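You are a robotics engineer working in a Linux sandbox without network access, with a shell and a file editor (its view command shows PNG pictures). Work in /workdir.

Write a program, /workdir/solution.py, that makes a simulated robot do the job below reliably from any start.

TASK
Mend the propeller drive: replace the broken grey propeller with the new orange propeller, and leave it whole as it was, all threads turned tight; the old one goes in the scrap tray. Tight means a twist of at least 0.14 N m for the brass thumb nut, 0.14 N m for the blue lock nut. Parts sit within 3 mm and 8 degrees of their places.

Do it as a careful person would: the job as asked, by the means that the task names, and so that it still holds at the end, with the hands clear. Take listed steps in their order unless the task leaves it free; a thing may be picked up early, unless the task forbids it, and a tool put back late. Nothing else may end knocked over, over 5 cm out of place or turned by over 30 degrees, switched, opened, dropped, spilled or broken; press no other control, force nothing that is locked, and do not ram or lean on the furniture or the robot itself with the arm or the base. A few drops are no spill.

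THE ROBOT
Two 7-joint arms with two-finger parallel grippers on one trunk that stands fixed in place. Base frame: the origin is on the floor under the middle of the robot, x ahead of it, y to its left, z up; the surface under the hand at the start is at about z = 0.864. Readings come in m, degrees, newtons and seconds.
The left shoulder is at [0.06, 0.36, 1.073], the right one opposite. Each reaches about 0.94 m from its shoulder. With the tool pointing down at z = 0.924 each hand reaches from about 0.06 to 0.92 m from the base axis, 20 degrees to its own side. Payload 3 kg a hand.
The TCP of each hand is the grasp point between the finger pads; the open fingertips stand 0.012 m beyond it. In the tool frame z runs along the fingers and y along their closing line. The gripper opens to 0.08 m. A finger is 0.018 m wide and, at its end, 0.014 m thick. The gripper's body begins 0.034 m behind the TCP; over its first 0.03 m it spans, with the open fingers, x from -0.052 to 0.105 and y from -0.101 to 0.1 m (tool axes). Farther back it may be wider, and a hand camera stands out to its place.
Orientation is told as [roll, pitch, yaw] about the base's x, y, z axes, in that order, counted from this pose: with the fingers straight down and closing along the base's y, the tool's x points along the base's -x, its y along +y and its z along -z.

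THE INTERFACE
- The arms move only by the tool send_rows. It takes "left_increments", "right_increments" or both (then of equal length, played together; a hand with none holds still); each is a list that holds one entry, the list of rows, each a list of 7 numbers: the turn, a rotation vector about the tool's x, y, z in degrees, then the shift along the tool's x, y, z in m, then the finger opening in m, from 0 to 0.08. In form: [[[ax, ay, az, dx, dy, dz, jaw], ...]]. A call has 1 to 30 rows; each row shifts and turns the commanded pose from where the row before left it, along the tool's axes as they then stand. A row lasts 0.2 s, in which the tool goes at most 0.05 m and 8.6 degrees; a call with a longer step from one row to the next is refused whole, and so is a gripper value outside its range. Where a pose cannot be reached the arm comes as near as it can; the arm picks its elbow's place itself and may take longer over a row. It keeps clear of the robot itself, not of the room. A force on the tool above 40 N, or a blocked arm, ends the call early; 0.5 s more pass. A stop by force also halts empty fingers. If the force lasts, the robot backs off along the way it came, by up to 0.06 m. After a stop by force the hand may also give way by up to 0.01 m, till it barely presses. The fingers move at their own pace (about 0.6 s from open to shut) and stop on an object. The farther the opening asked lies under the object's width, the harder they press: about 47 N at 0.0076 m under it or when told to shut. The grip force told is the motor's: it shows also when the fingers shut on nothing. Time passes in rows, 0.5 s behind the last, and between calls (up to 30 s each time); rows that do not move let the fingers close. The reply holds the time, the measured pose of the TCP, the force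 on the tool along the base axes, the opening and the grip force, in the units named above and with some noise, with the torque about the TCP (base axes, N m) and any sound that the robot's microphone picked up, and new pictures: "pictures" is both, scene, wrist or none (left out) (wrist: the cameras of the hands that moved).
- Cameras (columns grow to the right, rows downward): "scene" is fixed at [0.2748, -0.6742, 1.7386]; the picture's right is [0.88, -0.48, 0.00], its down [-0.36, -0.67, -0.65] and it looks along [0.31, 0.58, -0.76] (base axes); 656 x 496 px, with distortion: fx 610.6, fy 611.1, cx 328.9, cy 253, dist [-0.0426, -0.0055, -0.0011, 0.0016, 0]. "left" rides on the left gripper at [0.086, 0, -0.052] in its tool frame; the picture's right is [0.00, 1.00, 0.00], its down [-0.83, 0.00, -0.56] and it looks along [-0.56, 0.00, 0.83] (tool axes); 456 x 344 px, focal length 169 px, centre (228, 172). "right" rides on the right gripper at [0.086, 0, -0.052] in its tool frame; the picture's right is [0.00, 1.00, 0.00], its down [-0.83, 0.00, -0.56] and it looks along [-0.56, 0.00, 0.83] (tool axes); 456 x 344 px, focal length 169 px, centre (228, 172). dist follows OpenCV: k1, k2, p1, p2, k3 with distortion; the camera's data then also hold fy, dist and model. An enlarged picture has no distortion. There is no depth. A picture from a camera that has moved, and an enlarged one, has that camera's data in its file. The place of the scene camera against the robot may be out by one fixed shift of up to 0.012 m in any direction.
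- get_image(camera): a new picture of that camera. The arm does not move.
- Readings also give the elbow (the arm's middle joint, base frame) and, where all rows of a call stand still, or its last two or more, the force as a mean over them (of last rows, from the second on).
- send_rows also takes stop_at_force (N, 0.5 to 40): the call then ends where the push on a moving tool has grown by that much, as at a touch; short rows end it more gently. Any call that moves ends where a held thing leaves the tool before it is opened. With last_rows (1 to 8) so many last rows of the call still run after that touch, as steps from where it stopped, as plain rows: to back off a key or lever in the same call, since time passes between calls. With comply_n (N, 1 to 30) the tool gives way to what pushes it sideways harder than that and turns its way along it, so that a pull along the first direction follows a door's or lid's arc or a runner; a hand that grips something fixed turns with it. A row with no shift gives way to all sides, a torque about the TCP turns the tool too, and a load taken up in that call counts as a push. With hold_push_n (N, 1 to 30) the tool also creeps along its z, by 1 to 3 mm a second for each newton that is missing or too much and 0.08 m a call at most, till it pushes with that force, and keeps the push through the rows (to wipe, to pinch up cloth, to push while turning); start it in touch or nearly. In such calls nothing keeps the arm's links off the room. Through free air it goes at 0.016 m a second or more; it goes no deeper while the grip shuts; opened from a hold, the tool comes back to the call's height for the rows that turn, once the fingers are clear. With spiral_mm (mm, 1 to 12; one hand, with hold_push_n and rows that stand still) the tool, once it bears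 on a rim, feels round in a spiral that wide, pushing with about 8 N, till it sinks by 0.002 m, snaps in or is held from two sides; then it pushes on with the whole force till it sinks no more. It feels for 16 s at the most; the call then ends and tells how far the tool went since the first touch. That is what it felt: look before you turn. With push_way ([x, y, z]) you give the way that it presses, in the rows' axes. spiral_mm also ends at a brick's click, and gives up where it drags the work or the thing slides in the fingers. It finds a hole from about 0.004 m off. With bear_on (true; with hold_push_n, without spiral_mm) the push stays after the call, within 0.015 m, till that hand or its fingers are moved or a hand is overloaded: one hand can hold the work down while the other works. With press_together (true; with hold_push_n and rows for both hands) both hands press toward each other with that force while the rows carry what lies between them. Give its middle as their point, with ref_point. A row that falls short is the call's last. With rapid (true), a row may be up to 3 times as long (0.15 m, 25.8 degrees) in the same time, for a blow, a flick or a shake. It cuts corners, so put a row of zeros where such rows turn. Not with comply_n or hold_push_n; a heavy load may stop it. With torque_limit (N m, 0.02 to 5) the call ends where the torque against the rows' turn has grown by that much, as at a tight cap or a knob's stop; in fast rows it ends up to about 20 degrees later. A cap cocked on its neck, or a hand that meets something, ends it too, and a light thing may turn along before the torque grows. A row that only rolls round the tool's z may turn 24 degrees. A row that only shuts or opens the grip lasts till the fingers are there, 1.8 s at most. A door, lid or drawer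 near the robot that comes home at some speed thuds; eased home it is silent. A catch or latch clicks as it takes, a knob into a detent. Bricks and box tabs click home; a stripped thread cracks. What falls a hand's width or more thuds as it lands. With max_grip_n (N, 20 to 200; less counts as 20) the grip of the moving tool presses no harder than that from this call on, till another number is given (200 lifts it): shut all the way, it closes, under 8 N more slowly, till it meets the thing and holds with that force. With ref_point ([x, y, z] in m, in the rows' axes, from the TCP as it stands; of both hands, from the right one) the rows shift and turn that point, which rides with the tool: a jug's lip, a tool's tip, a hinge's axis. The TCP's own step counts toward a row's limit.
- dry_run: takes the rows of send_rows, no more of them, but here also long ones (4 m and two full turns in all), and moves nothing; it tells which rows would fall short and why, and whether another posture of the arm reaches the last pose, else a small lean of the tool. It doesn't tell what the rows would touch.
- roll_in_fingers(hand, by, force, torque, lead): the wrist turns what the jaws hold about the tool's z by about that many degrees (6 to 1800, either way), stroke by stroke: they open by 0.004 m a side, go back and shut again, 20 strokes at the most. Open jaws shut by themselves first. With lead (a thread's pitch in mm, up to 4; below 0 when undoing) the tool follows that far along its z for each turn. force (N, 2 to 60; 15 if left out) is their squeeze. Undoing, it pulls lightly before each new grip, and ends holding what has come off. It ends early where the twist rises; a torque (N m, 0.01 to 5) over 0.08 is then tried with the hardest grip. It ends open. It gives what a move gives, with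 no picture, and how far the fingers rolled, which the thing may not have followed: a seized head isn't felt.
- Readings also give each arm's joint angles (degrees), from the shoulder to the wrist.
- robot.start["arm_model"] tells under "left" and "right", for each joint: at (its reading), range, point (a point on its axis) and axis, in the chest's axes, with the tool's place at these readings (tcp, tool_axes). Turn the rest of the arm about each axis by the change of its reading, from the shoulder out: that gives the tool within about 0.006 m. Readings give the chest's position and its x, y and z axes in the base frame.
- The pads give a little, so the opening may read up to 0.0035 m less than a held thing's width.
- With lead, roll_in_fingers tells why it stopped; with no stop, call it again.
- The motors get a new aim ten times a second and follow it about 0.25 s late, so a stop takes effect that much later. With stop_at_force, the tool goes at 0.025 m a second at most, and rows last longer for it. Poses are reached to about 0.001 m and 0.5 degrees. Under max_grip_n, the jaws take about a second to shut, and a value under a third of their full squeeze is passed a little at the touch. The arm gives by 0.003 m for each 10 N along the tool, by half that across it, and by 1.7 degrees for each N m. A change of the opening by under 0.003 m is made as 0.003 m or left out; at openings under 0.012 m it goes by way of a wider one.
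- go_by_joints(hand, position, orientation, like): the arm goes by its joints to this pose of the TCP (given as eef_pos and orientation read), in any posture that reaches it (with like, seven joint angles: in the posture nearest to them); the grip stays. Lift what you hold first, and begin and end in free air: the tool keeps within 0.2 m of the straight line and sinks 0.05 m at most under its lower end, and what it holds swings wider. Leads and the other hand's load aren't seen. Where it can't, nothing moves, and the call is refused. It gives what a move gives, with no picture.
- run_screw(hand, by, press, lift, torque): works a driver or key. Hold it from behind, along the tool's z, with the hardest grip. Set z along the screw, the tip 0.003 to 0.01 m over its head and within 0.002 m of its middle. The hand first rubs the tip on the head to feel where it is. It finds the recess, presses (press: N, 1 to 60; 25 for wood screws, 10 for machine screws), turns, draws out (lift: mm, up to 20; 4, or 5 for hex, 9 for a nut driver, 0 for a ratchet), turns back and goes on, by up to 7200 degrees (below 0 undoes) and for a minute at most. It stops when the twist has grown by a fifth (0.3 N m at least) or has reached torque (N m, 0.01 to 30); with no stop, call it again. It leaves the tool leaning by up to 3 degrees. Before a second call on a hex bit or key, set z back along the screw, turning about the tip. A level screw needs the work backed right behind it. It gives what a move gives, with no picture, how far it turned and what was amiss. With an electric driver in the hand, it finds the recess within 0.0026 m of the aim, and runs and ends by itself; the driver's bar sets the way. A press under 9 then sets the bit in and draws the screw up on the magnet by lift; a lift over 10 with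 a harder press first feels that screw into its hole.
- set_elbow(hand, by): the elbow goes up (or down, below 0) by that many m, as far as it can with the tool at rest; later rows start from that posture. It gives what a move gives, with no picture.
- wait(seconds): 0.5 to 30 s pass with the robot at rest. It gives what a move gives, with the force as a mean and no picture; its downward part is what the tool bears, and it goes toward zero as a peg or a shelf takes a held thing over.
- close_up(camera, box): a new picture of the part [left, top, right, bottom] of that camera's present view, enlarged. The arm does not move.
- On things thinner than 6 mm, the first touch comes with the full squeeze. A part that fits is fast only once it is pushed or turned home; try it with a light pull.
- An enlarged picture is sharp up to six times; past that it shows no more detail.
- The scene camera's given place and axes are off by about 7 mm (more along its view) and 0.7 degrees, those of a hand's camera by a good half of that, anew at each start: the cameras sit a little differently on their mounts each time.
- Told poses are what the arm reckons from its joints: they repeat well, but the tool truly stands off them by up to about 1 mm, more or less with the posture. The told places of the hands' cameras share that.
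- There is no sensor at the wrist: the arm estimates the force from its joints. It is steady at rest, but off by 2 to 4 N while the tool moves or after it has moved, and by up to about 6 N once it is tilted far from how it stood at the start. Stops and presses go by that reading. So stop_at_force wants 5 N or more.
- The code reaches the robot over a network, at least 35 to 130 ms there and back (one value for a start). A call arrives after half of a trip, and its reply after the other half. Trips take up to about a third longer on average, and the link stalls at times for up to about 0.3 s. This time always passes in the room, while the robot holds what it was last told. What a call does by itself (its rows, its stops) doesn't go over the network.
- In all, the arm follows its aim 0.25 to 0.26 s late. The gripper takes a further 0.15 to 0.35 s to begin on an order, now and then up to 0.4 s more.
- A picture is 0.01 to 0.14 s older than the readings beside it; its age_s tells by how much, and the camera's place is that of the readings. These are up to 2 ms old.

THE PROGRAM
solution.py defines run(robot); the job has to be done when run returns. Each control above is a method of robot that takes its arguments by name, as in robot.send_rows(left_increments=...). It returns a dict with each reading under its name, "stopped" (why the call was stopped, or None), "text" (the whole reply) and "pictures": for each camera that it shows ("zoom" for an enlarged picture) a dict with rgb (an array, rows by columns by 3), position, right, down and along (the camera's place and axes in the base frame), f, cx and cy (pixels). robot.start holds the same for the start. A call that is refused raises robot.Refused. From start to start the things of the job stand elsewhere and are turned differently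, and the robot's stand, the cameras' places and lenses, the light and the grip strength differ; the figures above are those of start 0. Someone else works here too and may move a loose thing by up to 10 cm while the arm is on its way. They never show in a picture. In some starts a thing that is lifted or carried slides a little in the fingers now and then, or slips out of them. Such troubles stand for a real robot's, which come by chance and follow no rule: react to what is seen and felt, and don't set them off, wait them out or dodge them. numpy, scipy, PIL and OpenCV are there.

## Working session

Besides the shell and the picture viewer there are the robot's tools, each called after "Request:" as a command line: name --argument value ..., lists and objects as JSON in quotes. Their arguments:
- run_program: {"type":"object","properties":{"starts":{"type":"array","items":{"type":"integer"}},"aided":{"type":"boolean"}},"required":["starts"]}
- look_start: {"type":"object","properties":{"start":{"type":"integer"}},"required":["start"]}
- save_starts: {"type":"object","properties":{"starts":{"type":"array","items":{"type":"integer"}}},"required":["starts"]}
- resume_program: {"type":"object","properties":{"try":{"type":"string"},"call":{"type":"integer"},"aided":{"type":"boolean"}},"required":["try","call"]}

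Start 0 reads:
t: 0.0
left_eef_pos: [0.4833, 0.2828, 1.2322]
left_orientation: [0.0, 0.0, 0.0]
left_contact_force: [0.0, 0.0, 0.0]
left_wrist_torque: [0.0, 0.0, 0.0]
left_width: 0.08
left_grasp_force: 0.1
left_joint angles: [3.2, -23.3, 5.7, 118.9, 2.3, 84.2, 8.2]
left_elbow: [0.01, 0.3549, 1.3961]
right_eef_pos: [0.6153, -0.2704, 1.2441]
right_orientation: [-0.1, -0.1, 0.0]
right_contact_force: [0.0, 0.0, 0.0]
right_wrist_torque: [0.0, 0.0, 0.0]
right_width: 0.08
right_grasp_force: 0.1
right_joint angles: [5.5, 0.7, 3.7, 92.1, -0.1, 87.1, 9.3]
right_elbow: [0.1449, -0.3459, 1.388]
chest position: [0.0, 0.0001, 1.0731]
chest axes: [[1.0, -0.0002, 0.0], [0.0002, 1.0, 0.0], [0.0, 0.0, 1.0]]
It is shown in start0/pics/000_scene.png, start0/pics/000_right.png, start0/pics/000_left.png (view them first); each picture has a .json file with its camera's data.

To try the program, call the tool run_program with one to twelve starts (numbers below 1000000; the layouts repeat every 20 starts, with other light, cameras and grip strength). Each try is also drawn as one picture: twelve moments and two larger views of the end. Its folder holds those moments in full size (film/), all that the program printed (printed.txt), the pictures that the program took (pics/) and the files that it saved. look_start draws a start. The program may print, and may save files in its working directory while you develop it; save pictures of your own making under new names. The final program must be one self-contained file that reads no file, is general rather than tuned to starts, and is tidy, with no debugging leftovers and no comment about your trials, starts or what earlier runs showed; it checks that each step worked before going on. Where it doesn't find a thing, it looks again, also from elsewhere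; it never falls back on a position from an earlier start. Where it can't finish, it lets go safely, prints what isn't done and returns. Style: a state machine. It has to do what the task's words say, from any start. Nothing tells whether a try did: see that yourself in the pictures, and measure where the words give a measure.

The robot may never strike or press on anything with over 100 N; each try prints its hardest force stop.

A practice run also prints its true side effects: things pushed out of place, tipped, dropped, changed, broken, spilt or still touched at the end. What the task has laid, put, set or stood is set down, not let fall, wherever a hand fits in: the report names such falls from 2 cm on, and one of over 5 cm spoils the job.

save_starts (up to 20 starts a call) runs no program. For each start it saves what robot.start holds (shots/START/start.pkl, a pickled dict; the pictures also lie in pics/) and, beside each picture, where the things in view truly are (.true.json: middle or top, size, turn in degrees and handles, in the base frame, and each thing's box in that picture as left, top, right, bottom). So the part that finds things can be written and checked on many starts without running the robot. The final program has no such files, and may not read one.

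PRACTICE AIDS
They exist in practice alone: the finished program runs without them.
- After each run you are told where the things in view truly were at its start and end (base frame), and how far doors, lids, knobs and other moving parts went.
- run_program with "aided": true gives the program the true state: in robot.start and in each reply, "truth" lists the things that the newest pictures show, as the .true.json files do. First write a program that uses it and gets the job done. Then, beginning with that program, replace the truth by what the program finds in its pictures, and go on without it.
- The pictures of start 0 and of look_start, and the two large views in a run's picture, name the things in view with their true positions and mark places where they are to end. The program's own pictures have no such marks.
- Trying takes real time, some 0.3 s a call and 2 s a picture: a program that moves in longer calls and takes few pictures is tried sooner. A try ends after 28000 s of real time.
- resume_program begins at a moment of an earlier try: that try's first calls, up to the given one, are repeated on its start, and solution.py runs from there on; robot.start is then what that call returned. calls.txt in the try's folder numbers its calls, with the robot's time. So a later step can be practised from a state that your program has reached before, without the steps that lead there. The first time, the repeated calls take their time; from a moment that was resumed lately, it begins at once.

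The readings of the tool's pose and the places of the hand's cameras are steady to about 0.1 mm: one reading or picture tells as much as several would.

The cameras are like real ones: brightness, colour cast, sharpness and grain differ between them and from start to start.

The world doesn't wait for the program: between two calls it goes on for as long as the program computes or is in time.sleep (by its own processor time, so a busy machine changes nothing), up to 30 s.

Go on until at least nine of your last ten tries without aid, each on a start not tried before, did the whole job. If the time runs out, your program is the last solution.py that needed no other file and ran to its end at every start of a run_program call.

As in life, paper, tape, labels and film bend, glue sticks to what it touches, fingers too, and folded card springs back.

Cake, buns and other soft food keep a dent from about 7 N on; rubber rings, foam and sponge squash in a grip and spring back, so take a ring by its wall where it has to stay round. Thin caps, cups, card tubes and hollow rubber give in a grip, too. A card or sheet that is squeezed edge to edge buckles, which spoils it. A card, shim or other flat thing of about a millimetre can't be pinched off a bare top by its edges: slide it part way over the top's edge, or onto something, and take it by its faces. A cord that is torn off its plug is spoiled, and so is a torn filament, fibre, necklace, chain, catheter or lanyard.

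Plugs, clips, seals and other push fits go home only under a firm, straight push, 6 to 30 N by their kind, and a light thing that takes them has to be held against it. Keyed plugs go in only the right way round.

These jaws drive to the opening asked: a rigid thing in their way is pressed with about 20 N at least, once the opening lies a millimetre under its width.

```bash
cd /workdir; ls -laR . | head -50; cat start0/pics/*.json; nproc; free -g; python3 -c "import cv2, scipy, numpy; print(cv2.__version__, scipy.__version__, numpy.__version__)"
```

```text
.:
total 16
drwxr-xr-x  4 agent agent 4096 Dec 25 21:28 .
drwxr-xr-x 22 root  root  4096 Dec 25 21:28 ..
drwxr-xr-x  2 agent agent 4096 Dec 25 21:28 pics
drwxr-xr-x  3 agent agent 4096 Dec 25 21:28 start0

./pics:
total 8
drwxr-xr-x 2 agent agent 4096 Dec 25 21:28 .
drwxr-xr-x 4 agent agent 4096 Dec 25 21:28 ..

./start0:
total 12
drwxr-xr-x 3 agent agent 4096 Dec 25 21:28 .
drwxr-xr-x 4 agent agent 4096 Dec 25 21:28 ..
drwxr-xr-x 2 agent agent 4096 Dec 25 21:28 pics

./start0/pics:
total 892
drwxr-xr-x 2 agent agent   4096 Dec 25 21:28 .
drwxr-xr-x 3 agent agent   4096 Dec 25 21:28 ..
-rw-r--r-- 1 agent agent    192 Jan  1  1970 000_left.json
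-rw-r--r-- 1 agent agent 197790 Jan  1  1970 000_left.png
-rw-r--r-- 1 agent agent    195 Jan  1  1970 000_right.json
-rw-r--r-- 1 agent agent 202669 Jan  1  1970 000_right.png
-rw-r--r-- 1 agent agent    279 Jan  1  1970 000_scene.json
-rw-r--r-- 1 agent agent 485607 Jan  1  1970 000_scene.png
{"position": [0.397, 0.2827, 1.2842], "right": [-0.0005, 1.0, 0.0004], "down": [0.827, 0.0002, 0.5623], "along": [0.5623, 0.0006, -0.827], "f": 168.9, "cx": 228.0, "cy": 172.0, "age_s": 0.033}{"position": [0.5291, -0.2714, 1.2966], "right": [-0.0006, 1.0, -0.0006], "down": [0.8264, 0.0009, 0.563], "along": [0.563, -0.0002, -0.8264], "f": 168.9, "cx": 228.0, "cy": 172.0, "age_s": 0.04}{"position": [0.2748, -0.6742, 1.7386], "right": [0.8799, -0.4751, 0.0], "down": [-0.3593, -0.6654, -0.6543], "along": [0.3109, 0.5757, -0.7562], "f": 610.6, "cx": 328.9, "cy": 253.0, "fy": 611.1, "dist": [-0.0426, -0.0055, -0.0011, 0.0016, 0], "model": "radial", "age_s": 0.064}2
               total        used        free      shared  buff/cache   available
Mem:               3           0           3           0           0           3
Swap:              0           0           0
4.12.0 1.16.1 2.3.5
```

View /workdir/start0/pics/000_scene.png

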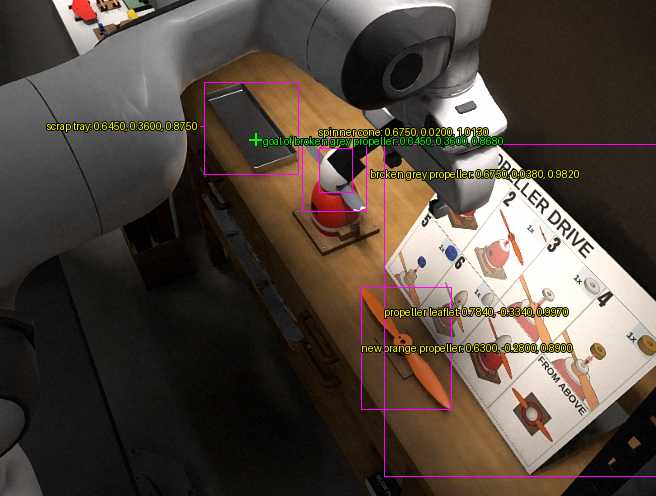

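View /workdir/start0/pics/000_right.png

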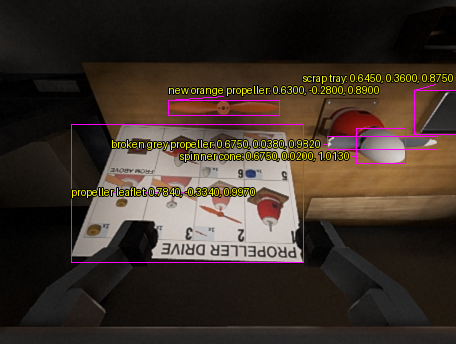

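View /workdir/start0/pics/000_left.png

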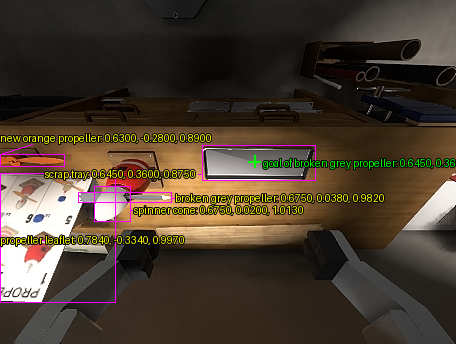

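Request:
save_starts --starts '[0,1,2,3,4,5,6,7,8,9,10,11,12,13,14,15,16,17,18,19]'

```text
shots/0: start.pkl, pics/000_scene.true.json, pics/000_right.true.json, pics/000_left.true.json
shots/1: start.pkl, pics/000_scene.true.json, pics/000_right.true.json, pics/000_left.true.json
shots/2: start.pkl, pics/000_scene.true.json, pics/000_right.true.json, pics/000_left.true.json
shots/3: start.pkl, pics/000_scene.true.json, pics/000_right.true.json, pics/000_left.true.json
shots/4: start.pkl, pics/000_scene.true.json, pics/000_right.true.json, pics/000_left.true.json
shots/5: start.pkl, pics/000_scene.true.json, pics/000_right.true.json, pics/000_left.true.json
shots/6: start.pkl, pics/000_scene.true.json, pics/000_right.true.json, pics/000_left.true.json
shots/7: start.pkl, pics/000_scene.true.json, pics/000_right.true.json, pics/000_left.true.json
shots/8: start.pkl, pics/000_scene.true.json, pics/000_right.true.json, pics/000_left.true.json
shots/9: start.pkl, pics/000_scene.true.json, pics/000_right.true.json, pics/000_left.true.json
shots/10: start.pkl, pics/000_scene.true.json, pics/000_right.true.json, pics/000_left.true.json
shots/11: start.pkl, pics/000_scene.true.json, pics/000_right.true.json, pics/000_left.true.json
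shots/12: start.pkl, pics/000_scene.true.json, pics/000_right.true.json, pics/000_left.true.json
shots/13: start.pkl, pics/000_scene.true.json, pics/000_right.true.json, pics/000_left.true.json
shots/14: start.pkl, pics/000_scene.true.json, pics/000_right.true.json, pics/000_left.true.json
shots/15: start.pkl, pics/000_scene.true.json, pics/000_right.true.json, pics/000_left.true.json
shots/16: start.pkl, pics/000_scene.true.json, pics/000_right.true.json, pics/000_left.true.json
shots/17: start.pkl, pics/000_scene.true.json, pics/000_right.true.json, pics/000_left.true.json
shots/18: start.pkl, pics/000_scene.true.json, pics/000_right.true.json, pics/000_left.true.json
shots/19: start.pkl, pics/000_scene.true.json, pics/000_right.true.json, pics/000_left.true.json
```

Request:
look_start --start 1

```text
t: 0.0
left_eef_pos: [0.5283, 0.2291, 1.3245]
left_orientation: [0.0, 0.1, -0.2]
left_contact_force: [0.0, 0.0, 0.0]
left_wrist_torque: [0.0, 0.0, 0.0]
left_width: 0.0799
left_grasp_force: 0.0
left_joint angles: [9.1, -9.5, 5.7, 91.8, 1.0, 97.8, 14.6]
left_elbow: [0.0869, 0.347, 1.3979]
right_eef_pos: [0.5056, -0.1641, 1.3303]
right_orientation: [-0.1, -0.1, -0.1]
right_contact_force: [0.0, 0.0, 0.0]
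right_wrist_torque: [0.0, 0.0, 0.0]
right_width: 0.0799
right_grasp_force: 0.0
right_joint angles: [17.4, -9.2, 5.6, 90.5, 0.8, 98.6, 23.1]
right_elbow: [0.087, -0.3431, 1.3981]
chest position: [0.0, -0.0001, 1.0729]
chest axes: [[1.0, -0.0002, 0.0], [0.0002, 1.0, 0.0], [0.0, 0.0, 1.0]]
pictures: runs/002_start1/pics/000_scene.png, runs/002_start1/pics/000_right.png, runs/002_start1/pics/000_left.png
```

```bash
cd /workdir; ls shots/0 shots/0/pics; cat shots/0/pics/000_scene.true.json; echo; python3 -c "
import pickle
s=pickle.load(open('shots/0/start.pkl','rb'))
for k,v in s.items():
    if k=='pictures':
        for c,p in v.items(): print(c,{a:(b if a!='rgb' else b.shape) for a,b in p.items()})
    else: print(k,repr(v))
"
```

```text
shots/0:
pics
start.pkl

shots/0/pics:
000_left.json
000_left.png
000_left.true.json
000_right.json
000_right.png
000_right.true.json
000_scene.json
000_scene.png
000_scene.true.json
{"time_s": 0.0, "things": [{"name": "new orange propeller", "centre": [0.63, -0.28, 0.89], "size": [0.254, 0.029, 0.012], "yaw": -90.0, "tilt": 0, "foot_top_z": [0.884, 0.896], "box": [361, 287, 451, 409]}, {"name": "spinner cone", "centre": [0.675, 0.02, 1.013], "size": [0.058, 0.058, 0.074], "yaw": -90.0, "tilt": 0, "foot_top_z": [0.976, 1.05], "box": [319, 148, 352, 192]}, {"name": "broken grey propeller", "centre": [0.675, 0.038, 0.982], "size": [0.217, 0.029, 0.012], "yaw": -90.0, "tilt": 0, "foot_top_z": [0.976, 0.988], "box": [302, 138, 366, 211]}, {"name": "scrap tray", "top": [0.645, 0.36, 0.868], "size": [0.28, 0.09], "yaw": -90.0}, {"name": "propeller leaflet", "centre": [0.784, -0.334, 0.997], "size": [0.42, 0.193, 0.265], "yaw": -93.0, "tilt": 0, "foot_top_z": [0.864, 1.129], "box": [384, 144, 663, 476]}, {"name": "scrap tray", "centre": [0.645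, 0.36, 0.875], "size": [0.29, 0.1, 0.022], "yaw": -90.0, "tilt": 0, "foot_top_z": [0.864, 0.886], "box": [204, 82, 298, 174]}]}
stopped None
text 't: 0.0\nleft_eef_pos: [0.4833, 0.2828, 1.2322]\nleft_orientation: [0.0, 0.0, 0.0]\nleft_contact_force: [0.0, 0.0, 0.0]\nleft_wrist_torque: [0.0, 0.0, 0.0]\nleft_width: 0.08\nleft_grasp_force: 0.1\nleft_joint angles: [3.2, -23.3, 5.7, 118.9, 2.3, 84.2, 8.2]\nleft_elbow: [0.01, 0.3549, 1.3961]\nright_eef_pos: [0.6153, -0.2704, 1.2441]\nright_orientation: [-0.1, -0.1, 0.0]\nright_contact_force: [0.0, 0.0, 0.0]\nright_wrist_torque: [0.0, 0.0, 0.0]\nright_width: 0.08\nright_grasp_force: 0.1\nright_joint angles: [5.5, 0.7, 3.7, 92.1, -0.1, 87.1, 9.3]\nright_elbow: [0.1449, -0.3459, 1.388]\nchest position: [0.0, 0.0001, 1.0731]\nchest axes: [[1.0, -0.0002, 0.0], [0.0002, 1.0, 0.0], [0.0, 0.0, 1.0]]'
t 0.0
left_eef_pos [0.4833, 0.2828, 1.2322]
left_orientation [0.0, 0.0, 0.0]
left_contact_force [0.0, 0.0, 0.0]
left_wrist_torque [0.0, 0.0, 0.0]
left_width 0.08
left_grasp_force 0.1
left_joint angles [3.2, -23.3, 5.7, 118.9, 2.3, 84.2, 8.2]
left_elbow [0.01, 0.3549, 1.3961]
right_eef_pos [0.6153, -0.2704, 1.2441]
right_orientation [-0.1, -0.1, 0.0]
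right_contact_force [0.0, 0.0, 0.0]
right_wrist_torque [0.0, 0.0, 0.0]
right_width 0.08
right_grasp_force 0.1
right_joint angles [5.5, 0.7, 3.7, 92.1, -0.1, 87.1, 9.3]
right_elbow [0.1449, -0.3459, 1.388]
chest position [0.0, 0.0001, 1.0731]
chest axes [[1.0, -0.0002, 0.0], [0.0002, 1.0, 0.0], [0.0, 0.0, 1.0]]
scene {'position': array([ 0.2748, -0.6742,  1.7386]), 'right': array([ 0.8799, -0.4751,  0.    ]), 'down': array([-0.3593, -0.6654, -0.6543]), 'along': array([ 0.3109,  0.5757, -0.7562]), 'f': 610.6, 'cx': 328.9, 'cy': 253.0, 'fy': 611.1, 'dist': array([-0.0426, -0.0055, -0.0011,  0.0016,  0.    ]), 'model': 'radial', 'age_s': 0.064, 'rgb': (496, 656, 3)}
right {'position': array([ 0.5291, -0.2714,  1.2966]), 'right': array([-6.e-04,  1.e+00, -6.e-04]), 'down': array([0.8264, 0.0009, 0.563 ]), 'along': array([ 5.630e-01, -2.000e-04, -8.264e-01]), 'f': 168.9, 'cx': 228.0, 'cy': 172.0, 'age_s': 0.04, 'rgb': (344, 456, 3)}
left {'position': array([0.397 , 0.2827, 1.2842]), 'right': array([-5.e-04,  1.e+00,  4.e-04]), 'down': array([8.270e-01, 2.000e-04, 5.623e-01]), 'along': array([ 5.623e-01,  6.000e-04, -8.270e-01]), 'f': 168.9, 'cx': 228.0, 'cy': 172.0, 'age_s': 0.033, 'rgb': (344, 456, 3)}
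arm_model {'left': {'at': [3.23, -23.26, 5.7, 118.91, 2.25, 84.25, 8.22], 'range': [[-164.0, 164.0], [-99.0, 99.0], [-164.0, 164.0], [6.0, 174.0], [-164.0, 164.0], [-33.0, 179.0], [-209.0, 119.0]], 'point': [[0.06, 0.36, 0.0], [0.06, 0.36, 0.0], [-0.0646, 0.367, 0.2903], [0.0102, 0.3546, 0.3227], [0.3961, 0.2955, 0.3663], [0.3961, 0.2955, 0.3663], [0.4832, 0.2829, 0.2593]], 'axis': [[0.0, 0.0, -1.0], [0.0563, 0.9984, 0.0], [0.3943, -0.0222, -0.9187], [0.1471, 0.9884, 0.0392], [-0.9847, 0.1425, 0.1001], [0.1433, 0.9897, 0.0001], [-0.0001, -0.0001, 1.0]], 'slides': [False, False, False, False, False, False, False], 'tcp': [0.4832, 0.2829, 0.1593], 'tool_axes': [[-1.0, 0.0002, -0.0001], [0.0002, 1.0, 0.0001], [0.0001, 0.0001, -1.0]]}, 'right': {'at': [5.51, 0.74, 3.73, 92.11, -0.11, 87.08, 9.26], 'range': [[-164.0, 164.0], [-99.0, 99.0], [-164.0, 164.0], [6.0, 174.0], [-164.0, 164.0], [-33.0, 179.0], [-209.0, 119.0]], 'point': [[0.06, -0.36, 0.0], [0.06, -0.36, 0.0], [0.0641, -0.3596, 0.316], [0.1455, -0.3464, 0.3149], [0.5281, -0.2842, 0.3782], [0.5281, -0.2842, 0.3782], [0.6151, -0.2701, 0.2713]], 'axis': [[0.0, 0.0, 1.0], [-0.0959, 0.9954, 0.0], [0.0129, 0.0012, 0.9999], [-0.1606, 0.987, 0.0008], [0.9858, 0.1604, -0.0498], [-0.1607, 0.987, -0.0011], [0.0013, -0.0009, -1.0]], 'slides': [False, False, False, False, False, False, False], 'tcp': [0.6153, -0.2702, 0.1713], 'tool_axes': [[-1.0, 0.0002, -0.0013], [0.0002, 1.0, -0.0009], [0.0013, -0.0009, -1.0]]}}
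```

```bash
cd /workdir; python3 -c "
import json,glob
for i in range(20):
    d={}
    for c in ['scene','left','right']:
        j=json.load(open(f'shots/{i}/pics/000_{c}.true.json'))
        if isinstance(j,dict): j=j.get('things',j)
        for t in j: d[t['name']]=t
    print(i)
    for k,t in d.items(): print('   ',{a:b for a,b in t.items() if a!='box'})
" | head -150
```

```text
0
    {'name': 'new orange propeller', 'centre': [0.63, -0.28, 0.89], 'size': [0.254, 0.029, 0.012], 'yaw': -90.0, 'tilt': 0, 'foot_top_z': [0.884, 0.896]}
    {'name': 'spinner cone', 'centre': [0.675, 0.02, 1.013], 'size': [0.058, 0.058, 0.074], 'yaw': -90.0, 'tilt': 0, 'foot_top_z': [0.976, 1.05]}
    {'name': 'broken grey propeller', 'centre': [0.675, 0.038, 0.982], 'size': [0.217, 0.029, 0.012], 'yaw': -90.0, 'tilt': 0, 'foot_top_z': [0.976, 0.988]}
    {'name': 'scrap tray', 'centre': [0.645, 0.36, 0.875], 'size': [0.29, 0.1, 0.022], 'yaw': -90.0, 'tilt': 0, 'foot_top_z': [0.864, 0.886]}
    {'name': 'propeller leaflet', 'centre': [0.784, -0.334, 0.997], 'size': [0.42, 0.193, 0.265], 'yaw': -93.0, 'tilt': 0, 'foot_top_z': [0.864, 1.129]}
1
    {'name': 'new orange propeller', 'centre': [0.63, -0.28, 0.89], 'size': [0.254, 0.029, 0.012], 'yaw': -90.0, 'tilt': 0, 'foot_top_z': [0.884, 0.896]}
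    {'name': 'spinner cone', 'centre': [0.675, 0.02, 1.013], 'size': [0.058, 0.058, 0.074], 'yaw': -90.0, 'tilt': 0, 'foot_top_z': [0.976, 1.05]}
    {'name': 'broken grey propeller', 'centre': [0.675, 0.038, 0.982], 'size': [0.217, 0.029, 0.012], 'yaw': -90.0, 'tilt': 0, 'foot_top_z': [0.976, 0.988]}
    {'name': 'scrap tray', 'top': [0.645, 0.36, 0.868], 'size': [0.28, 0.09], 'yaw': -90.0}
2
    {'name': 'new orange propeller', 'centre': [0.63, -0.28, 0.89], 'size': [0.254, 0.029, 0.012], 'yaw': -90.0, 'tilt': 0, 'foot_top_z': [0.884, 0.896]}
    {'name': 'spinner cone', 'centre': [0.675, 0.02, 1.013], 'size': [0.058, 0.058, 0.074], 'yaw': -90.0, 'tilt': 0, 'foot_top_z': [0.976, 1.05]}
    {'name': 'broken grey propeller', 'centre': [0.675, 0.038, 0.982], 'size': [0.217, 0.029, 0.012], 'yaw': -90.0, 'tilt': 0, 'foot_top_z': [0.976, 0.988]}
    {'name': 'scrap tray', 'top': [0.645, 0.36, 0.868], 'size': [0.28, 0.09], 'yaw': -90.0}
3
    {'name': 'new orange propeller', 'centre': [0.63, -0.28, 0.89], 'size': [0.254, 0.029, 0.012], 'yaw': -90.0, 'tilt': 0, 'foot_top_z': [0.884, 0.896]}
    {'name': 'spinner cone', 'centre': [0.675, 0.02, 1.013], 'size': [0.058, 0.058, 0.074], 'yaw': -90.0, 'tilt': 0, 'foot_top_z': [0.976, 1.05]}
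    {'name': 'broken grey propeller', 'centre': [0.675, 0.038, 0.982], 'size': [0.217, 0.029, 0.012], 'yaw': -90.0, 'tilt': 0, 'foot_top_z': [0.976, 0.988]}
    {'name': 'scrap tray', 'centre': [0.645, 0.36, 0.875], 'size': [0.29, 0.1, 0.022], 'yaw': -90.0, 'tilt': 0, 'foot_top_z': [0.864, 0.886]}
    {'name': 'propeller leaflet', 'centre': [0.799, -0.313, 0.997], 'size': [0.42, 0.193, 0.265], 'yaw': -85.0, 'tilt': 0, 'foot_top_z': [0.864, 1.129]}
4
    {'name': 'new orange propeller', 'centre': [0.63, -0.28, 0.89], 'size': [0.254, 0.029, 0.012], 'yaw': -90.0, 'tilt': 0, 'foot_top_z': [0.884, 0.896]}
    {'name': 'spinner cone', 'centre': [0.675, 0.02, 1.013], 'size': [0.058, 0.058, 0.074], 'yaw': -90.0, 'tilt': 0, 'foot_top_z': [0.976, 1.05]}
    {'name': 'broken grey propeller', 'centre': [0.675, 0.039, 0.982], 'size': [0.217, 0.029, 0.012], 'yaw': -90.0, 'tilt': 0, 'foot_top_z': [0.976, 0.988]}
    {'name': 'scrap tray', 'centre': [0.645, 0.36, 0.875], 'size': [0.29, 0.1, 0.022], 'yaw': -90.0, 'tilt': 0, 'foot_top_z': [0.864, 0.886]}
    {'name': 'propeller leaflet', 'centre': [0.785, -0.324, 0.997], 'size': [0.42, 0.193, 0.265], 'yaw': -85.0, 'tilt': 0, 'foot_top_z': [0.864, 1.129]}
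5
    {'name': 'new orange propeller', 'centre': [0.63, -0.33, 0.89], 'size': [0.254, 0.029, 0.012], 'yaw': -90.0, 'tilt': 0, 'foot_top_z': [0.884, 0.896]}
    {'name': 'spinner cone', 'centre': [0.675, -0.03, 1.013], 'size': [0.058, 0.058, 0.074], 'yaw': -90.0, 'tilt': 0, 'foot_top_z': [0.976, 1.05]}
    {'name': 'broken grey propeller', 'centre': [0.675, -0.011, 0.982], 'size': [0.217, 0.029, 0.012], 'yaw': -90.0, 'tilt': 0, 'foot_top_z': [0.976, 0.988]}
    {'name': 'scrap tray', 'centre': [0.645, 0.31, 0.875], 'size': [0.29, 0.1, 0.022], 'yaw': -90.0, 'tilt': 0, 'foot_top_z': [0.864, 0.886]}
    {'name': 'propeller leaflet', 'centre': [0.794, -0.389, 0.997], 'size': [0.42, 0.193, 0.265], 'yaw': -85.0, 'tilt': 0, 'foot_top_z': [0.864, 1.129]}
6
    {'name': 'new orange propeller', 'centre': [0.63, -0.28, 0.89], 'size': [0.254, 0.029, 0.012], 'yaw': -90.0, 'tilt': 0, 'foot_top_z': [0.884, 0.896]}
    {'name': 'spinner cone', 'centre': [0.675, 0.02, 1.013], 'size': [0.058, 0.058, 0.074], 'yaw': -90.0, 'tilt': 0, 'foot_top_z': [0.976, 1.05]}
    {'name': 'broken grey propeller', 'centre': [0.675, 0.039, 0.982], 'size': [0.217, 0.029, 0.012], 'yaw': -90.0, 'tilt': 0, 'foot_top_z': [0.976, 0.988]}
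    {'name': 'scrap tray', 'top': [0.645, 0.36, 0.868], 'size': [0.28, 0.09], 'yaw': -90.0}
7
    {'name': 'new orange propeller', 'centre': [0.63, -0.28, 0.89], 'size': [0.254, 0.029, 0.012], 'yaw': -90.0, 'tilt': 0, 'foot_top_z': [0.884, 0.896]}
    {'name': 'spinner cone', 'centre': [0.675, 0.02, 1.013], 'size': [0.058, 0.058, 0.074], 'yaw': -90.0, 'tilt': 0, 'foot_top_z': [0.976, 1.05]}
    {'name': 'broken grey propeller', 'centre': [0.675, 0.038, 0.982], 'size': [0.217, 0.029, 0.012], 'yaw': -90.0, 'tilt': 0, 'foot_top_z': [0.976, 0.988]}
    {'name': 'scrap tray', 'centre': [0.645, 0.36, 0.875], 'size': [0.29, 0.1, 0.022], 'yaw': -90.0, 'tilt': 0, 'foot_top_z': [0.864, 0.886]}
    {'name': 'propeller leaflet', 'centre': [0.793, -0.307, 0.997], 'size': [0.42, 0.193, 0.265], 'yaw': -83.0, 'tilt': 0, 'foot_top_z': [0.864, 1.129]}
8
    {'name': 'new orange propeller', 'centre': [0.63, -0.28, 0.89], 'size': [0.254, 0.029, 0.012], 'yaw': -90.0, 'tilt': 0, 'foot_top_z': [0.884, 0.896]}
    {'name': 'spinner cone', 'centre': [0.675, 0.02, 1.013], 'size': [0.058, 0.058, 0.074], 'yaw': -90.0, 'tilt': 0, 'foot_top_z': [0.976, 1.05]}
    {'name': 'broken grey propeller', 'centre': [0.675, 0.039, 0.982], 'size': [0.217, 0.029, 0.012], 'yaw': -90.0, 'tilt': 0, 'foot_top_z': [0.976, 0.988]}
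    {'name': 'scrap tray', 'top': [0.645, 0.36, 0.868], 'size': [0.28, 0.09], 'yaw': -90.0}
9
    {'name': 'new orange propeller', 'centre': [0.63, -0.28, 0.89], 'size': [0.254, 0.029, 0.012], 'yaw': -90.0, 'tilt': 0, 'foot_top_z': [0.884, 0.896]}
    {'name': 'spinner cone', 'centre': [0.675, 0.02, 1.013], 'size': [0.058, 0.058, 0.074], 'yaw': -90.0, 'tilt': 0, 'foot_top_z': [0.976, 1.05]}
    {'name': 'broken grey propeller', 'centre': [0.675, 0.038, 0.982], 'size': [0.217, 0.029, 0.012], 'yaw': -90.0, 'tilt': 0, 'foot_top_z': [0.976, 0.988]}
    {'name': 'scrap tray', 'centre': [0.645, 0.36, 0.875], 'size': [0.29, 0.1, 0.022], 'yaw': -90.0, 'tilt': 0, 'foot_top_z': [0.864, 0.886]}
    {'name': 'propeller leaflet', 'centre': [0.791, -0.315, 0.997], 'size': [0.42, 0.193, 0.265], 'yaw': -84.0, 'tilt': 0, 'foot_top_z': [0.864, 1.129]}
10
    {'name': 'new orange propeller', 'centre': [0.63, -0.28, 0.89], 'size': [0.254, 0.029, 0.012], 'yaw': -90.0, 'tilt': 0, 'foot_top_z': [0.884, 0.896]}
    {'name': 'spinner cone', 'centre': [0.675, 0.02, 1.013], 'size': [0.058, 0.058, 0.074], 'yaw': -90.0, 'tilt': 0, 'foot_top_z': [0.976, 1.05]}
    {'name': 'broken grey propeller', 'centre': [0.675, 0.039, 0.982], 'size': [0.217, 0.029, 0.012], 'yaw': -90.0, 'tilt': 0, 'foot_top_z': [0.976, 0.988]}
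    {'name': 'scrap tray', 'centre': [0.645, 0.36, 0.875], 'size': [0.29, 0.1, 0.022], 'yaw': -90.0, 'tilt': 0, 'foot_top_z': [0.864, 0.886]}
11
    {'name': 'new orange propeller', 'centre': [0.63, -0.28, 0.89], 'size': [0.254, 0.029, 0.012], 'yaw': -90.0, 'tilt': 0, 'foot_top_z': [0.884, 0.896]}
    {'name': 'spinner cone', 'centre': [0.675, 0.02, 1.013], 'size': [0.058, 0.058, 0.074], 'yaw': -90.0, 'tilt': 0, 'foot_top_z': [0.976, 1.05]}
    {'name': 'broken grey propeller', 'centre': [0.675, 0.039, 0.982], 'size': [0.217, 0.029, 0.012], 'yaw': -90.0, 'tilt': 0, 'foot_top_z': [0.976, 0.988]}
    {'name': 'scrap tray', 'centre': [0.645, 0.36, 0.875], 'size': [0.29, 0.1, 0.022], 'yaw': -90.0, 'tilt': 0, 'foot_top_z': [0.864, 0.886]}
    {'name': 'propeller leaflet', 'centre': [0.801, -0.314, 0.997], 'size': [0.42, 0.193, 0.265], 'yaw': -98.0, 'tilt': 0, 'foot_top_z': [0.864, 1.129]}
12
    {'name': 'new orange propeller', 'centre': [0.63, -0.33, 0.89], 'size': [0.254, 0.029, 0.012], 'yaw': -90.0, 'tilt': 0, 'foot_top_z': [0.884, 0.896]}
    {'name': 'spinner cone', 'centre': [0.675, -0.03, 1.013], 'size': [0.058, 0.058, 0.074], 'yaw': -90.0, 'tilt': 0, 'foot_top_z': [0.976, 1.05]}
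    {'name': 'broken grey propeller', 'centre': [0.675, -0.012, 0.982], 'size': [0.217, 0.029, 0.012], 'yaw': -90.0, 'tilt': 0, 'foot_top_z': [0.976, 0.988]}
    {'name': 'scrap tray', 'centre': [0.645, 0.31, 0.875], 'size': [0.29, 0.1, 0.022], 'yaw': -90.0, 'tilt': 0, 'foot_top_z': [0.864, 0.886]}
    {'name': 'propeller leaflet', 'centre': [0.8, -0.386, 0.997], 'size': [0.42, 0.193, 0.265], 'yaw': -95.0, 'tilt': 0, 'foot_top_z': [0.864, 1.129]}
13
    {'name': 'new orange propeller', 'centre': [0.63, -0.28, 0.89], 'size': [0.254, 0.029, 0.012], 'yaw': -90.0, 'tilt': 0, 'foot_top_z': [0.884, 0.896]}
    {'name': 'spinner cone', 'centre': [0.675, 0.02, 1.013], 'size': [0.058, 0.058, 0.074], 'yaw': -90.0, 'tilt': 0, 'foot_top_z': [0.976, 1.05]}
    {'name': 'broken grey propeller', 'centre': [0.675, 0.039, 0.982], 'size': [0.217, 0.029, 0.012], 'yaw': -90.0, 'tilt': 0, 'foot_top_z': [0.976, 0.988]}
    {'name': 'scrap tray', 'centre': [0.645, 0.36, 0.875], 'size': [0.29, 0.1, 0.022], 'yaw': -90.0, 'tilt': 0, 'foot_top_z': [0.864, 0.886]}
    {'name': 'propeller leaflet', 'centre': [0.806, -0.35, 0.997], 'size': [0.42, 0.193, 0.265], 'yaw': -95.0, 'tilt': 0, 'foot_top_z': [0.864, 1.129]}
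14
    {'name': 'new orange propeller', 'centre': [0.63, -0.28, 0.89], 'size': [0.254, 0.029, 0.012], 'yaw': -90.0, 'tilt': 0, 'foot_top_z': [0.884, 0.896]}
    {'name': 'spinner cone', 'centre': [0.675, 0.02, 1.013], 'size': [0.058, 0.058, 0.074], 'yaw': -90.0, 'tilt': 0, 'foot_top_z': [0.976, 1.05]}
    {'name': 'broken grey propeller', 'centre': [0.675, 0.038, 0.982], 'size': [0.217, 0.029, 0.012], 'yaw': -90.0, 'tilt': 0, 'foot_top_z': [0.976, 0.988]}
    {'name': 'scrap tray', 'top': [0.645, 0.36, 0.868], 'size': [0.28, 0.09], 'yaw': -90.0}
15
    {'name': 'new orange propeller', 'centre': [0.63, -0.28, 0.89], 'size': [0.254, 0.029, 0.012], 'yaw': -90.0, 'tilt': 0, 'foot_top_z': [0.884, 0.896]}
    {'name': 'spinner cone', 'centre': [0.675, 0.02, 1.013], 'size': [0.058, 0.058, 0.074], 'yaw': -90.0, 'tilt': 0, 'foot_top_z': [0.976, 1.05]}
    {'name': 'broken grey propeller', 'centre': [0.675, 0.038, 0.982], 'size': [0.217, 0.029, 0.012], 'yaw': -90.0, 'tilt': 0, 'foot_top_z': [0.976, 0.988]}
    {'name': 'scrap tray', 'top': [0.645, 0.36, 0.868], 'size': [0.28, 0.09], 'yaw': -90.0}
    {'name': 'propeller leaflet', 'centre': [0.777, -0.329, 0.997], 'size': [0.42, 0.193, 0.265], 'yaw': -93.0, 'tilt': 0, 'foot_top_z': [0.864, 1.129]}
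16
    {'name': 'new orange propeller', 'centre': [0.63, -0.28, 0.89], 'size': [0.254, 0.029, 0.012], 'yaw': -90.0, 'tilt': 0, 'foot_top_z': [0.884, 0.896]}
    {'name': 'spinner cone', 'centre': [0.675, 0.02, 1.013], 'size': [0.058, 0.058, 0.074], 'yaw': -90.0, 'tilt': 0, 'foot_top_z': [0.976, 1.05]}
    {'name': 'broken grey propeller', 'centre': [0.675, 0.039, 0.982], 'size': [0.217, 0.029, 0.012], 'yaw': -90.0, 'tilt': 0, 'foot_top_z': [0.976, 0.988]}
    {'name': 'scrap tray', 'centre': [0.645, 0.36, 0.875], 'size': [0.29, 0.1, 0.022], 'yaw': -90.0, 'tilt': 0, 'foot_top_z': [0.864, 0.886]}
17
    {'name': 'new orange propeller', 'centre': [0.63, -0.33, 0.89], 'size': [0.254, 0.029, 0.012], 'yaw': -90.0, 'tilt': 0, 'foot_top_z': [0.884, 0.896]}
    {'name': 'spinner cone', 'centre': [0.675, -0.03, 1.013], 'size': [0.058, 0.058, 0.074], 'yaw': -90.0, 'tilt': 0, 'foot_top_z': [0.976, 1.05]}
    {'name': 'broken grey propeller', 'centre': [0.675, -0.012, 0.982], 'size': [0.217, 0.029, 0.012], 'yaw': -90.0, 'tilt': 0, 'foot_top_z': [0.976, 0.988]}
    {'name': 'scrap tray', 'top': [0.645, 0.31, 0.868], 'size': [0.28, 0.09], 'yaw': -90.0}
18
    {'name': 'new orange propeller', 'centre': [0.63, -0.28, 0.89], 'size': [0.254, 0.029, 0.012], 'yaw': -90.0, 'tilt': 0, 'foot_top_z': [0.884, 0.896]}
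    {'name': 'spinner cone', 'centre': [0.675, 0.02, 1.013], 'size': [0.058, 0.058, 0.074], 'yaw': -90.0, 'tilt': 0, 'foot_top_z': [0.976, 1.05]}
    {'name': 'broken grey propeller', 'centre': [0.675, 0.038, 0.982], 'size': [0.217, 0.029, 0.012], 'yaw': -90.0, 'tilt': 0, 'foot_top_z': [0.976, 0.988]}
    {'name': 'scrap tray', 'centre': [0.645, 0.36, 0.875], 'size': [0.29, 0.1, 0.022], 'yaw': -90.0, 'tilt': 0, 'foot_top_z': [0.864, 0.886]}
19
    {'name': 'new orange propeller', 'centre': [0.63, -0.28, 0.89], 'size': [0.254, 0.029, 0.012], 'yaw': -90.0, 'tilt': 0, 'foot_top_z': [0.884, 0.896]}
    {'name': 'spinner cone', 'centre': [0.675, 0.02, 1.013], 'size': [0.058, 0.058, 0.074], 'yaw': -90.0, 'tilt': 0, 'foot_top_z': [0.976, 1.05]}
    {'name': 'broken grey propeller', 'centre': [0.675, 0.038, 0.982], 'size': [0.217, 0.029, 0.012], 'yaw': -90.0, 'tilt': 0, 'foot_top_z': [0.976, 0.988]}
    {'name': 'scrap tray', 'centre': [0.645, 0.36, 0.875], 'size': [0.29, 0.1, 0.022], 'yaw': -90.0, 'tilt': 0, 'foot_top_z': [0.864, 0.886]}
    {'name': 'propeller leaflet', 'centre': [0.774, -0.323, 0.997], 'size': [0.42, 0.193, 0.265], 'yaw': -93.0, 'tilt': 0, 'foot_top_z': [0.864, 1.129]}
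```

```bash
cd /workdir; mkdir -p tmp; python3 -c "
import pickle,numpy as np,cv2
ims=[]
for i in range(20):
    s=pickle.load(open(f'shots/{i}/start.pkl','rb'))
    im=s['pictures']['scene']['rgb'][:,:,::-1]
    im=cv2.resize(im,(492,372),interpolation=cv2.INTER_AREA); cv2.putText(im,str(i),(5,25),0,0.8,(0,255,0),2)
    ims.append(im)
    print(i,s['left_eef_pos'],s['right_eef_pos'],s['pictures']['scene']['position'],s['pictures']['scene']['f'],s['pictures']['scene']['rgb'].shape,s['pictures']['left']['f'],s['pictures']['left']['rgb'].shape,s['chest position'], s['pictures']['left'].get('dist'))
cv2.imwrite('tmp/m1.png',np.vstack([np.hstack(ims[r*4:r*4+4]) for r in range(3)]))
cv2.imwrite('tmp/m2.png',np.vstack([np.hstack(ims[r*4:r*4+4]) for r in range(3,5)]))
"
```

```text
0 [0.4833, 0.2828, 1.2322] [0.6153, -0.2704, 1.2441] [ 0.2748 -0.6742  1.7386] 610.6 (496, 656, 3) 168.9 (344, 456, 3) [0.0, 0.0001, 1.0731] None
1 [0.5283, 0.2291, 1.3245] [0.5056, -0.1641, 1.3303] [0.2126 0.9023 1.3125] 513.9 (496, 656, 3) 168.9 (344, 456, 3) [0.0, -0.0001, 1.0729] None
2 [0.4841, 0.2883, 1.2849] [0.5175, -0.24, 1.323] [ 0.1607 -0.7163  1.616 ] 580.7 (496, 656, 3) 168.9 (344, 456, 3) [0.0, 0.0001, 1.0728] None
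3 [0.5875, 0.2523, 1.2825] [0.5585, -0.1714, 1.2362] [ 0.1112 -0.5654  1.7523] 577.7 (496, 656, 3) 168.9 (344, 456, 3) [-0.0001, 0.0, 1.0729] None
4 [0.5803, 0.2721, 1.2841] [0.6021, -0.1803, 1.2786] [-0.0465 -1.2401  2.1329] 640.7 (496, 656, 3) 168.9 (344, 456, 3) [-0.0001, 0.0001, 1.0729] None
5 [0.5947, 0.2211, 1.3046] [0.5419, -0.2707, 1.3035] [ 0.2586 -0.7     1.7836] 640.7 (496, 656, 3) 168.9 (344, 456, 3) [-0.0001, 0.0002, 1.0731] None
6 [0.5506, 0.2165, 1.327] [0.4698, -0.1211, 1.2706] [-0.2    -1.1111  2.193 ] 640.7 (496, 656, 3) 168.9 (344, 456, 3) [0.0002, 0.0001, 1.0729] None
7 [0.5713, 0.3387, 1.2408] [0.4819, -0.2109, 1.2267] [ 0.3115 -0.8948  1.3492] 547.7 (496, 656, 3) 168.9 (344, 456, 3) [-0.0, 0.0, 1.0731] None
8 [0.4816, 0.1788, 1.3032] [0.4626, -0.1462, 1.3043] [ 0.2144 -1.0509  1.7862] 640.7 (496, 656, 3) 168.9 (344, 456, 3) [-0.0, 0.0, 1.0732] None
9 [0.6049, 0.3014, 1.2327] [0.5276, -0.2537, 1.2323] [-0.0459 -1.1298  1.4011] 640.7 (496, 656, 3) 168.9 (344, 456, 3) [0.0001, -0.0001, 1.073] None
10 [0.6085, 0.335, 1.3072] [0.4848, -0.2267, 1.3031] [ 0.1435 -0.7523  1.5724] 553.8 (496, 656, 3) 168.9 (344, 456, 3) [0.0003, -0.0, 1.073] None
11 [0.4934, 0.219, 1.2682] [0.6166, -0.2266, 1.2879] [-0.0022 -0.7782  1.9743] 640.7 (496, 656, 3) 168.9 (344, 456, 3) [-0.0, 0.0001, 1.0728] None
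12 [0.6083, 0.226, 1.241] [0.491, -0.2525, 1.2459] [0.0881 0.7111 2.0916] 640.7 (496, 656, 3) 168.9 (344, 456, 3) [0.0001, 0.0001, 1.0732] None
13 [0.6205, 0.2765, 1.2809] [0.564, -0.1578, 1.2333] [-0.2097 -1.0614  1.3125] 640.7 (496, 656, 3) 168.9 (344, 456, 3) [-0.0002, -0.0001, 1.073] None
14 [0.4894, 0.2234, 1.2794] [0.4971, -0.137, 1.3017] [ 0.1771 -0.6567  1.6783] 613.3 (496, 656, 3) 168.9 (344, 456, 3) [0.0001, 0.0001, 1.0731] None
15 [0.4892, 0.181, 1.3265] [0.5147, -0.2423, 1.2449] [0.1115 0.5678 1.7699] 640.7 (496, 656, 3) 168.9 (344, 456, 3) [-0.0, -0.0001, 1.0729] None
16 [0.5541, 0.2383, 1.2747] [0.513, -0.1486, 1.291] [-0.0121 -0.9576  1.8001] 640.7 (496, 656, 3) 168.9 (344, 456, 3) [-0.0, 0.0, 1.073] None
17 [0.4347, 0.216, 1.3336] [0.4951, -0.1777, 1.2621] [-0.029  -1.0286  1.7457] 640.7 (496, 656, 3) 168.9 (344, 456, 3) [-0.0001, -0.0001, 1.0731] None
18 [0.6002, 0.2933, 1.3092] [0.5302, -0.149, 1.2771] [ 0.0631 -1.1437  1.4487] 640.7 (496, 656, 3) 168.9 (344, 456, 3) [-0.0, 0.0001, 1.073] None
19 [0.4846, 0.212, 1.2404] [0.6255, -0.2606, 1.2409] [ 0.2774 -0.7727  1.5919] 568.1 (496, 656, 3) 168.9 (344, 456, 3) [0.0, -0.0, 1.073] None
```

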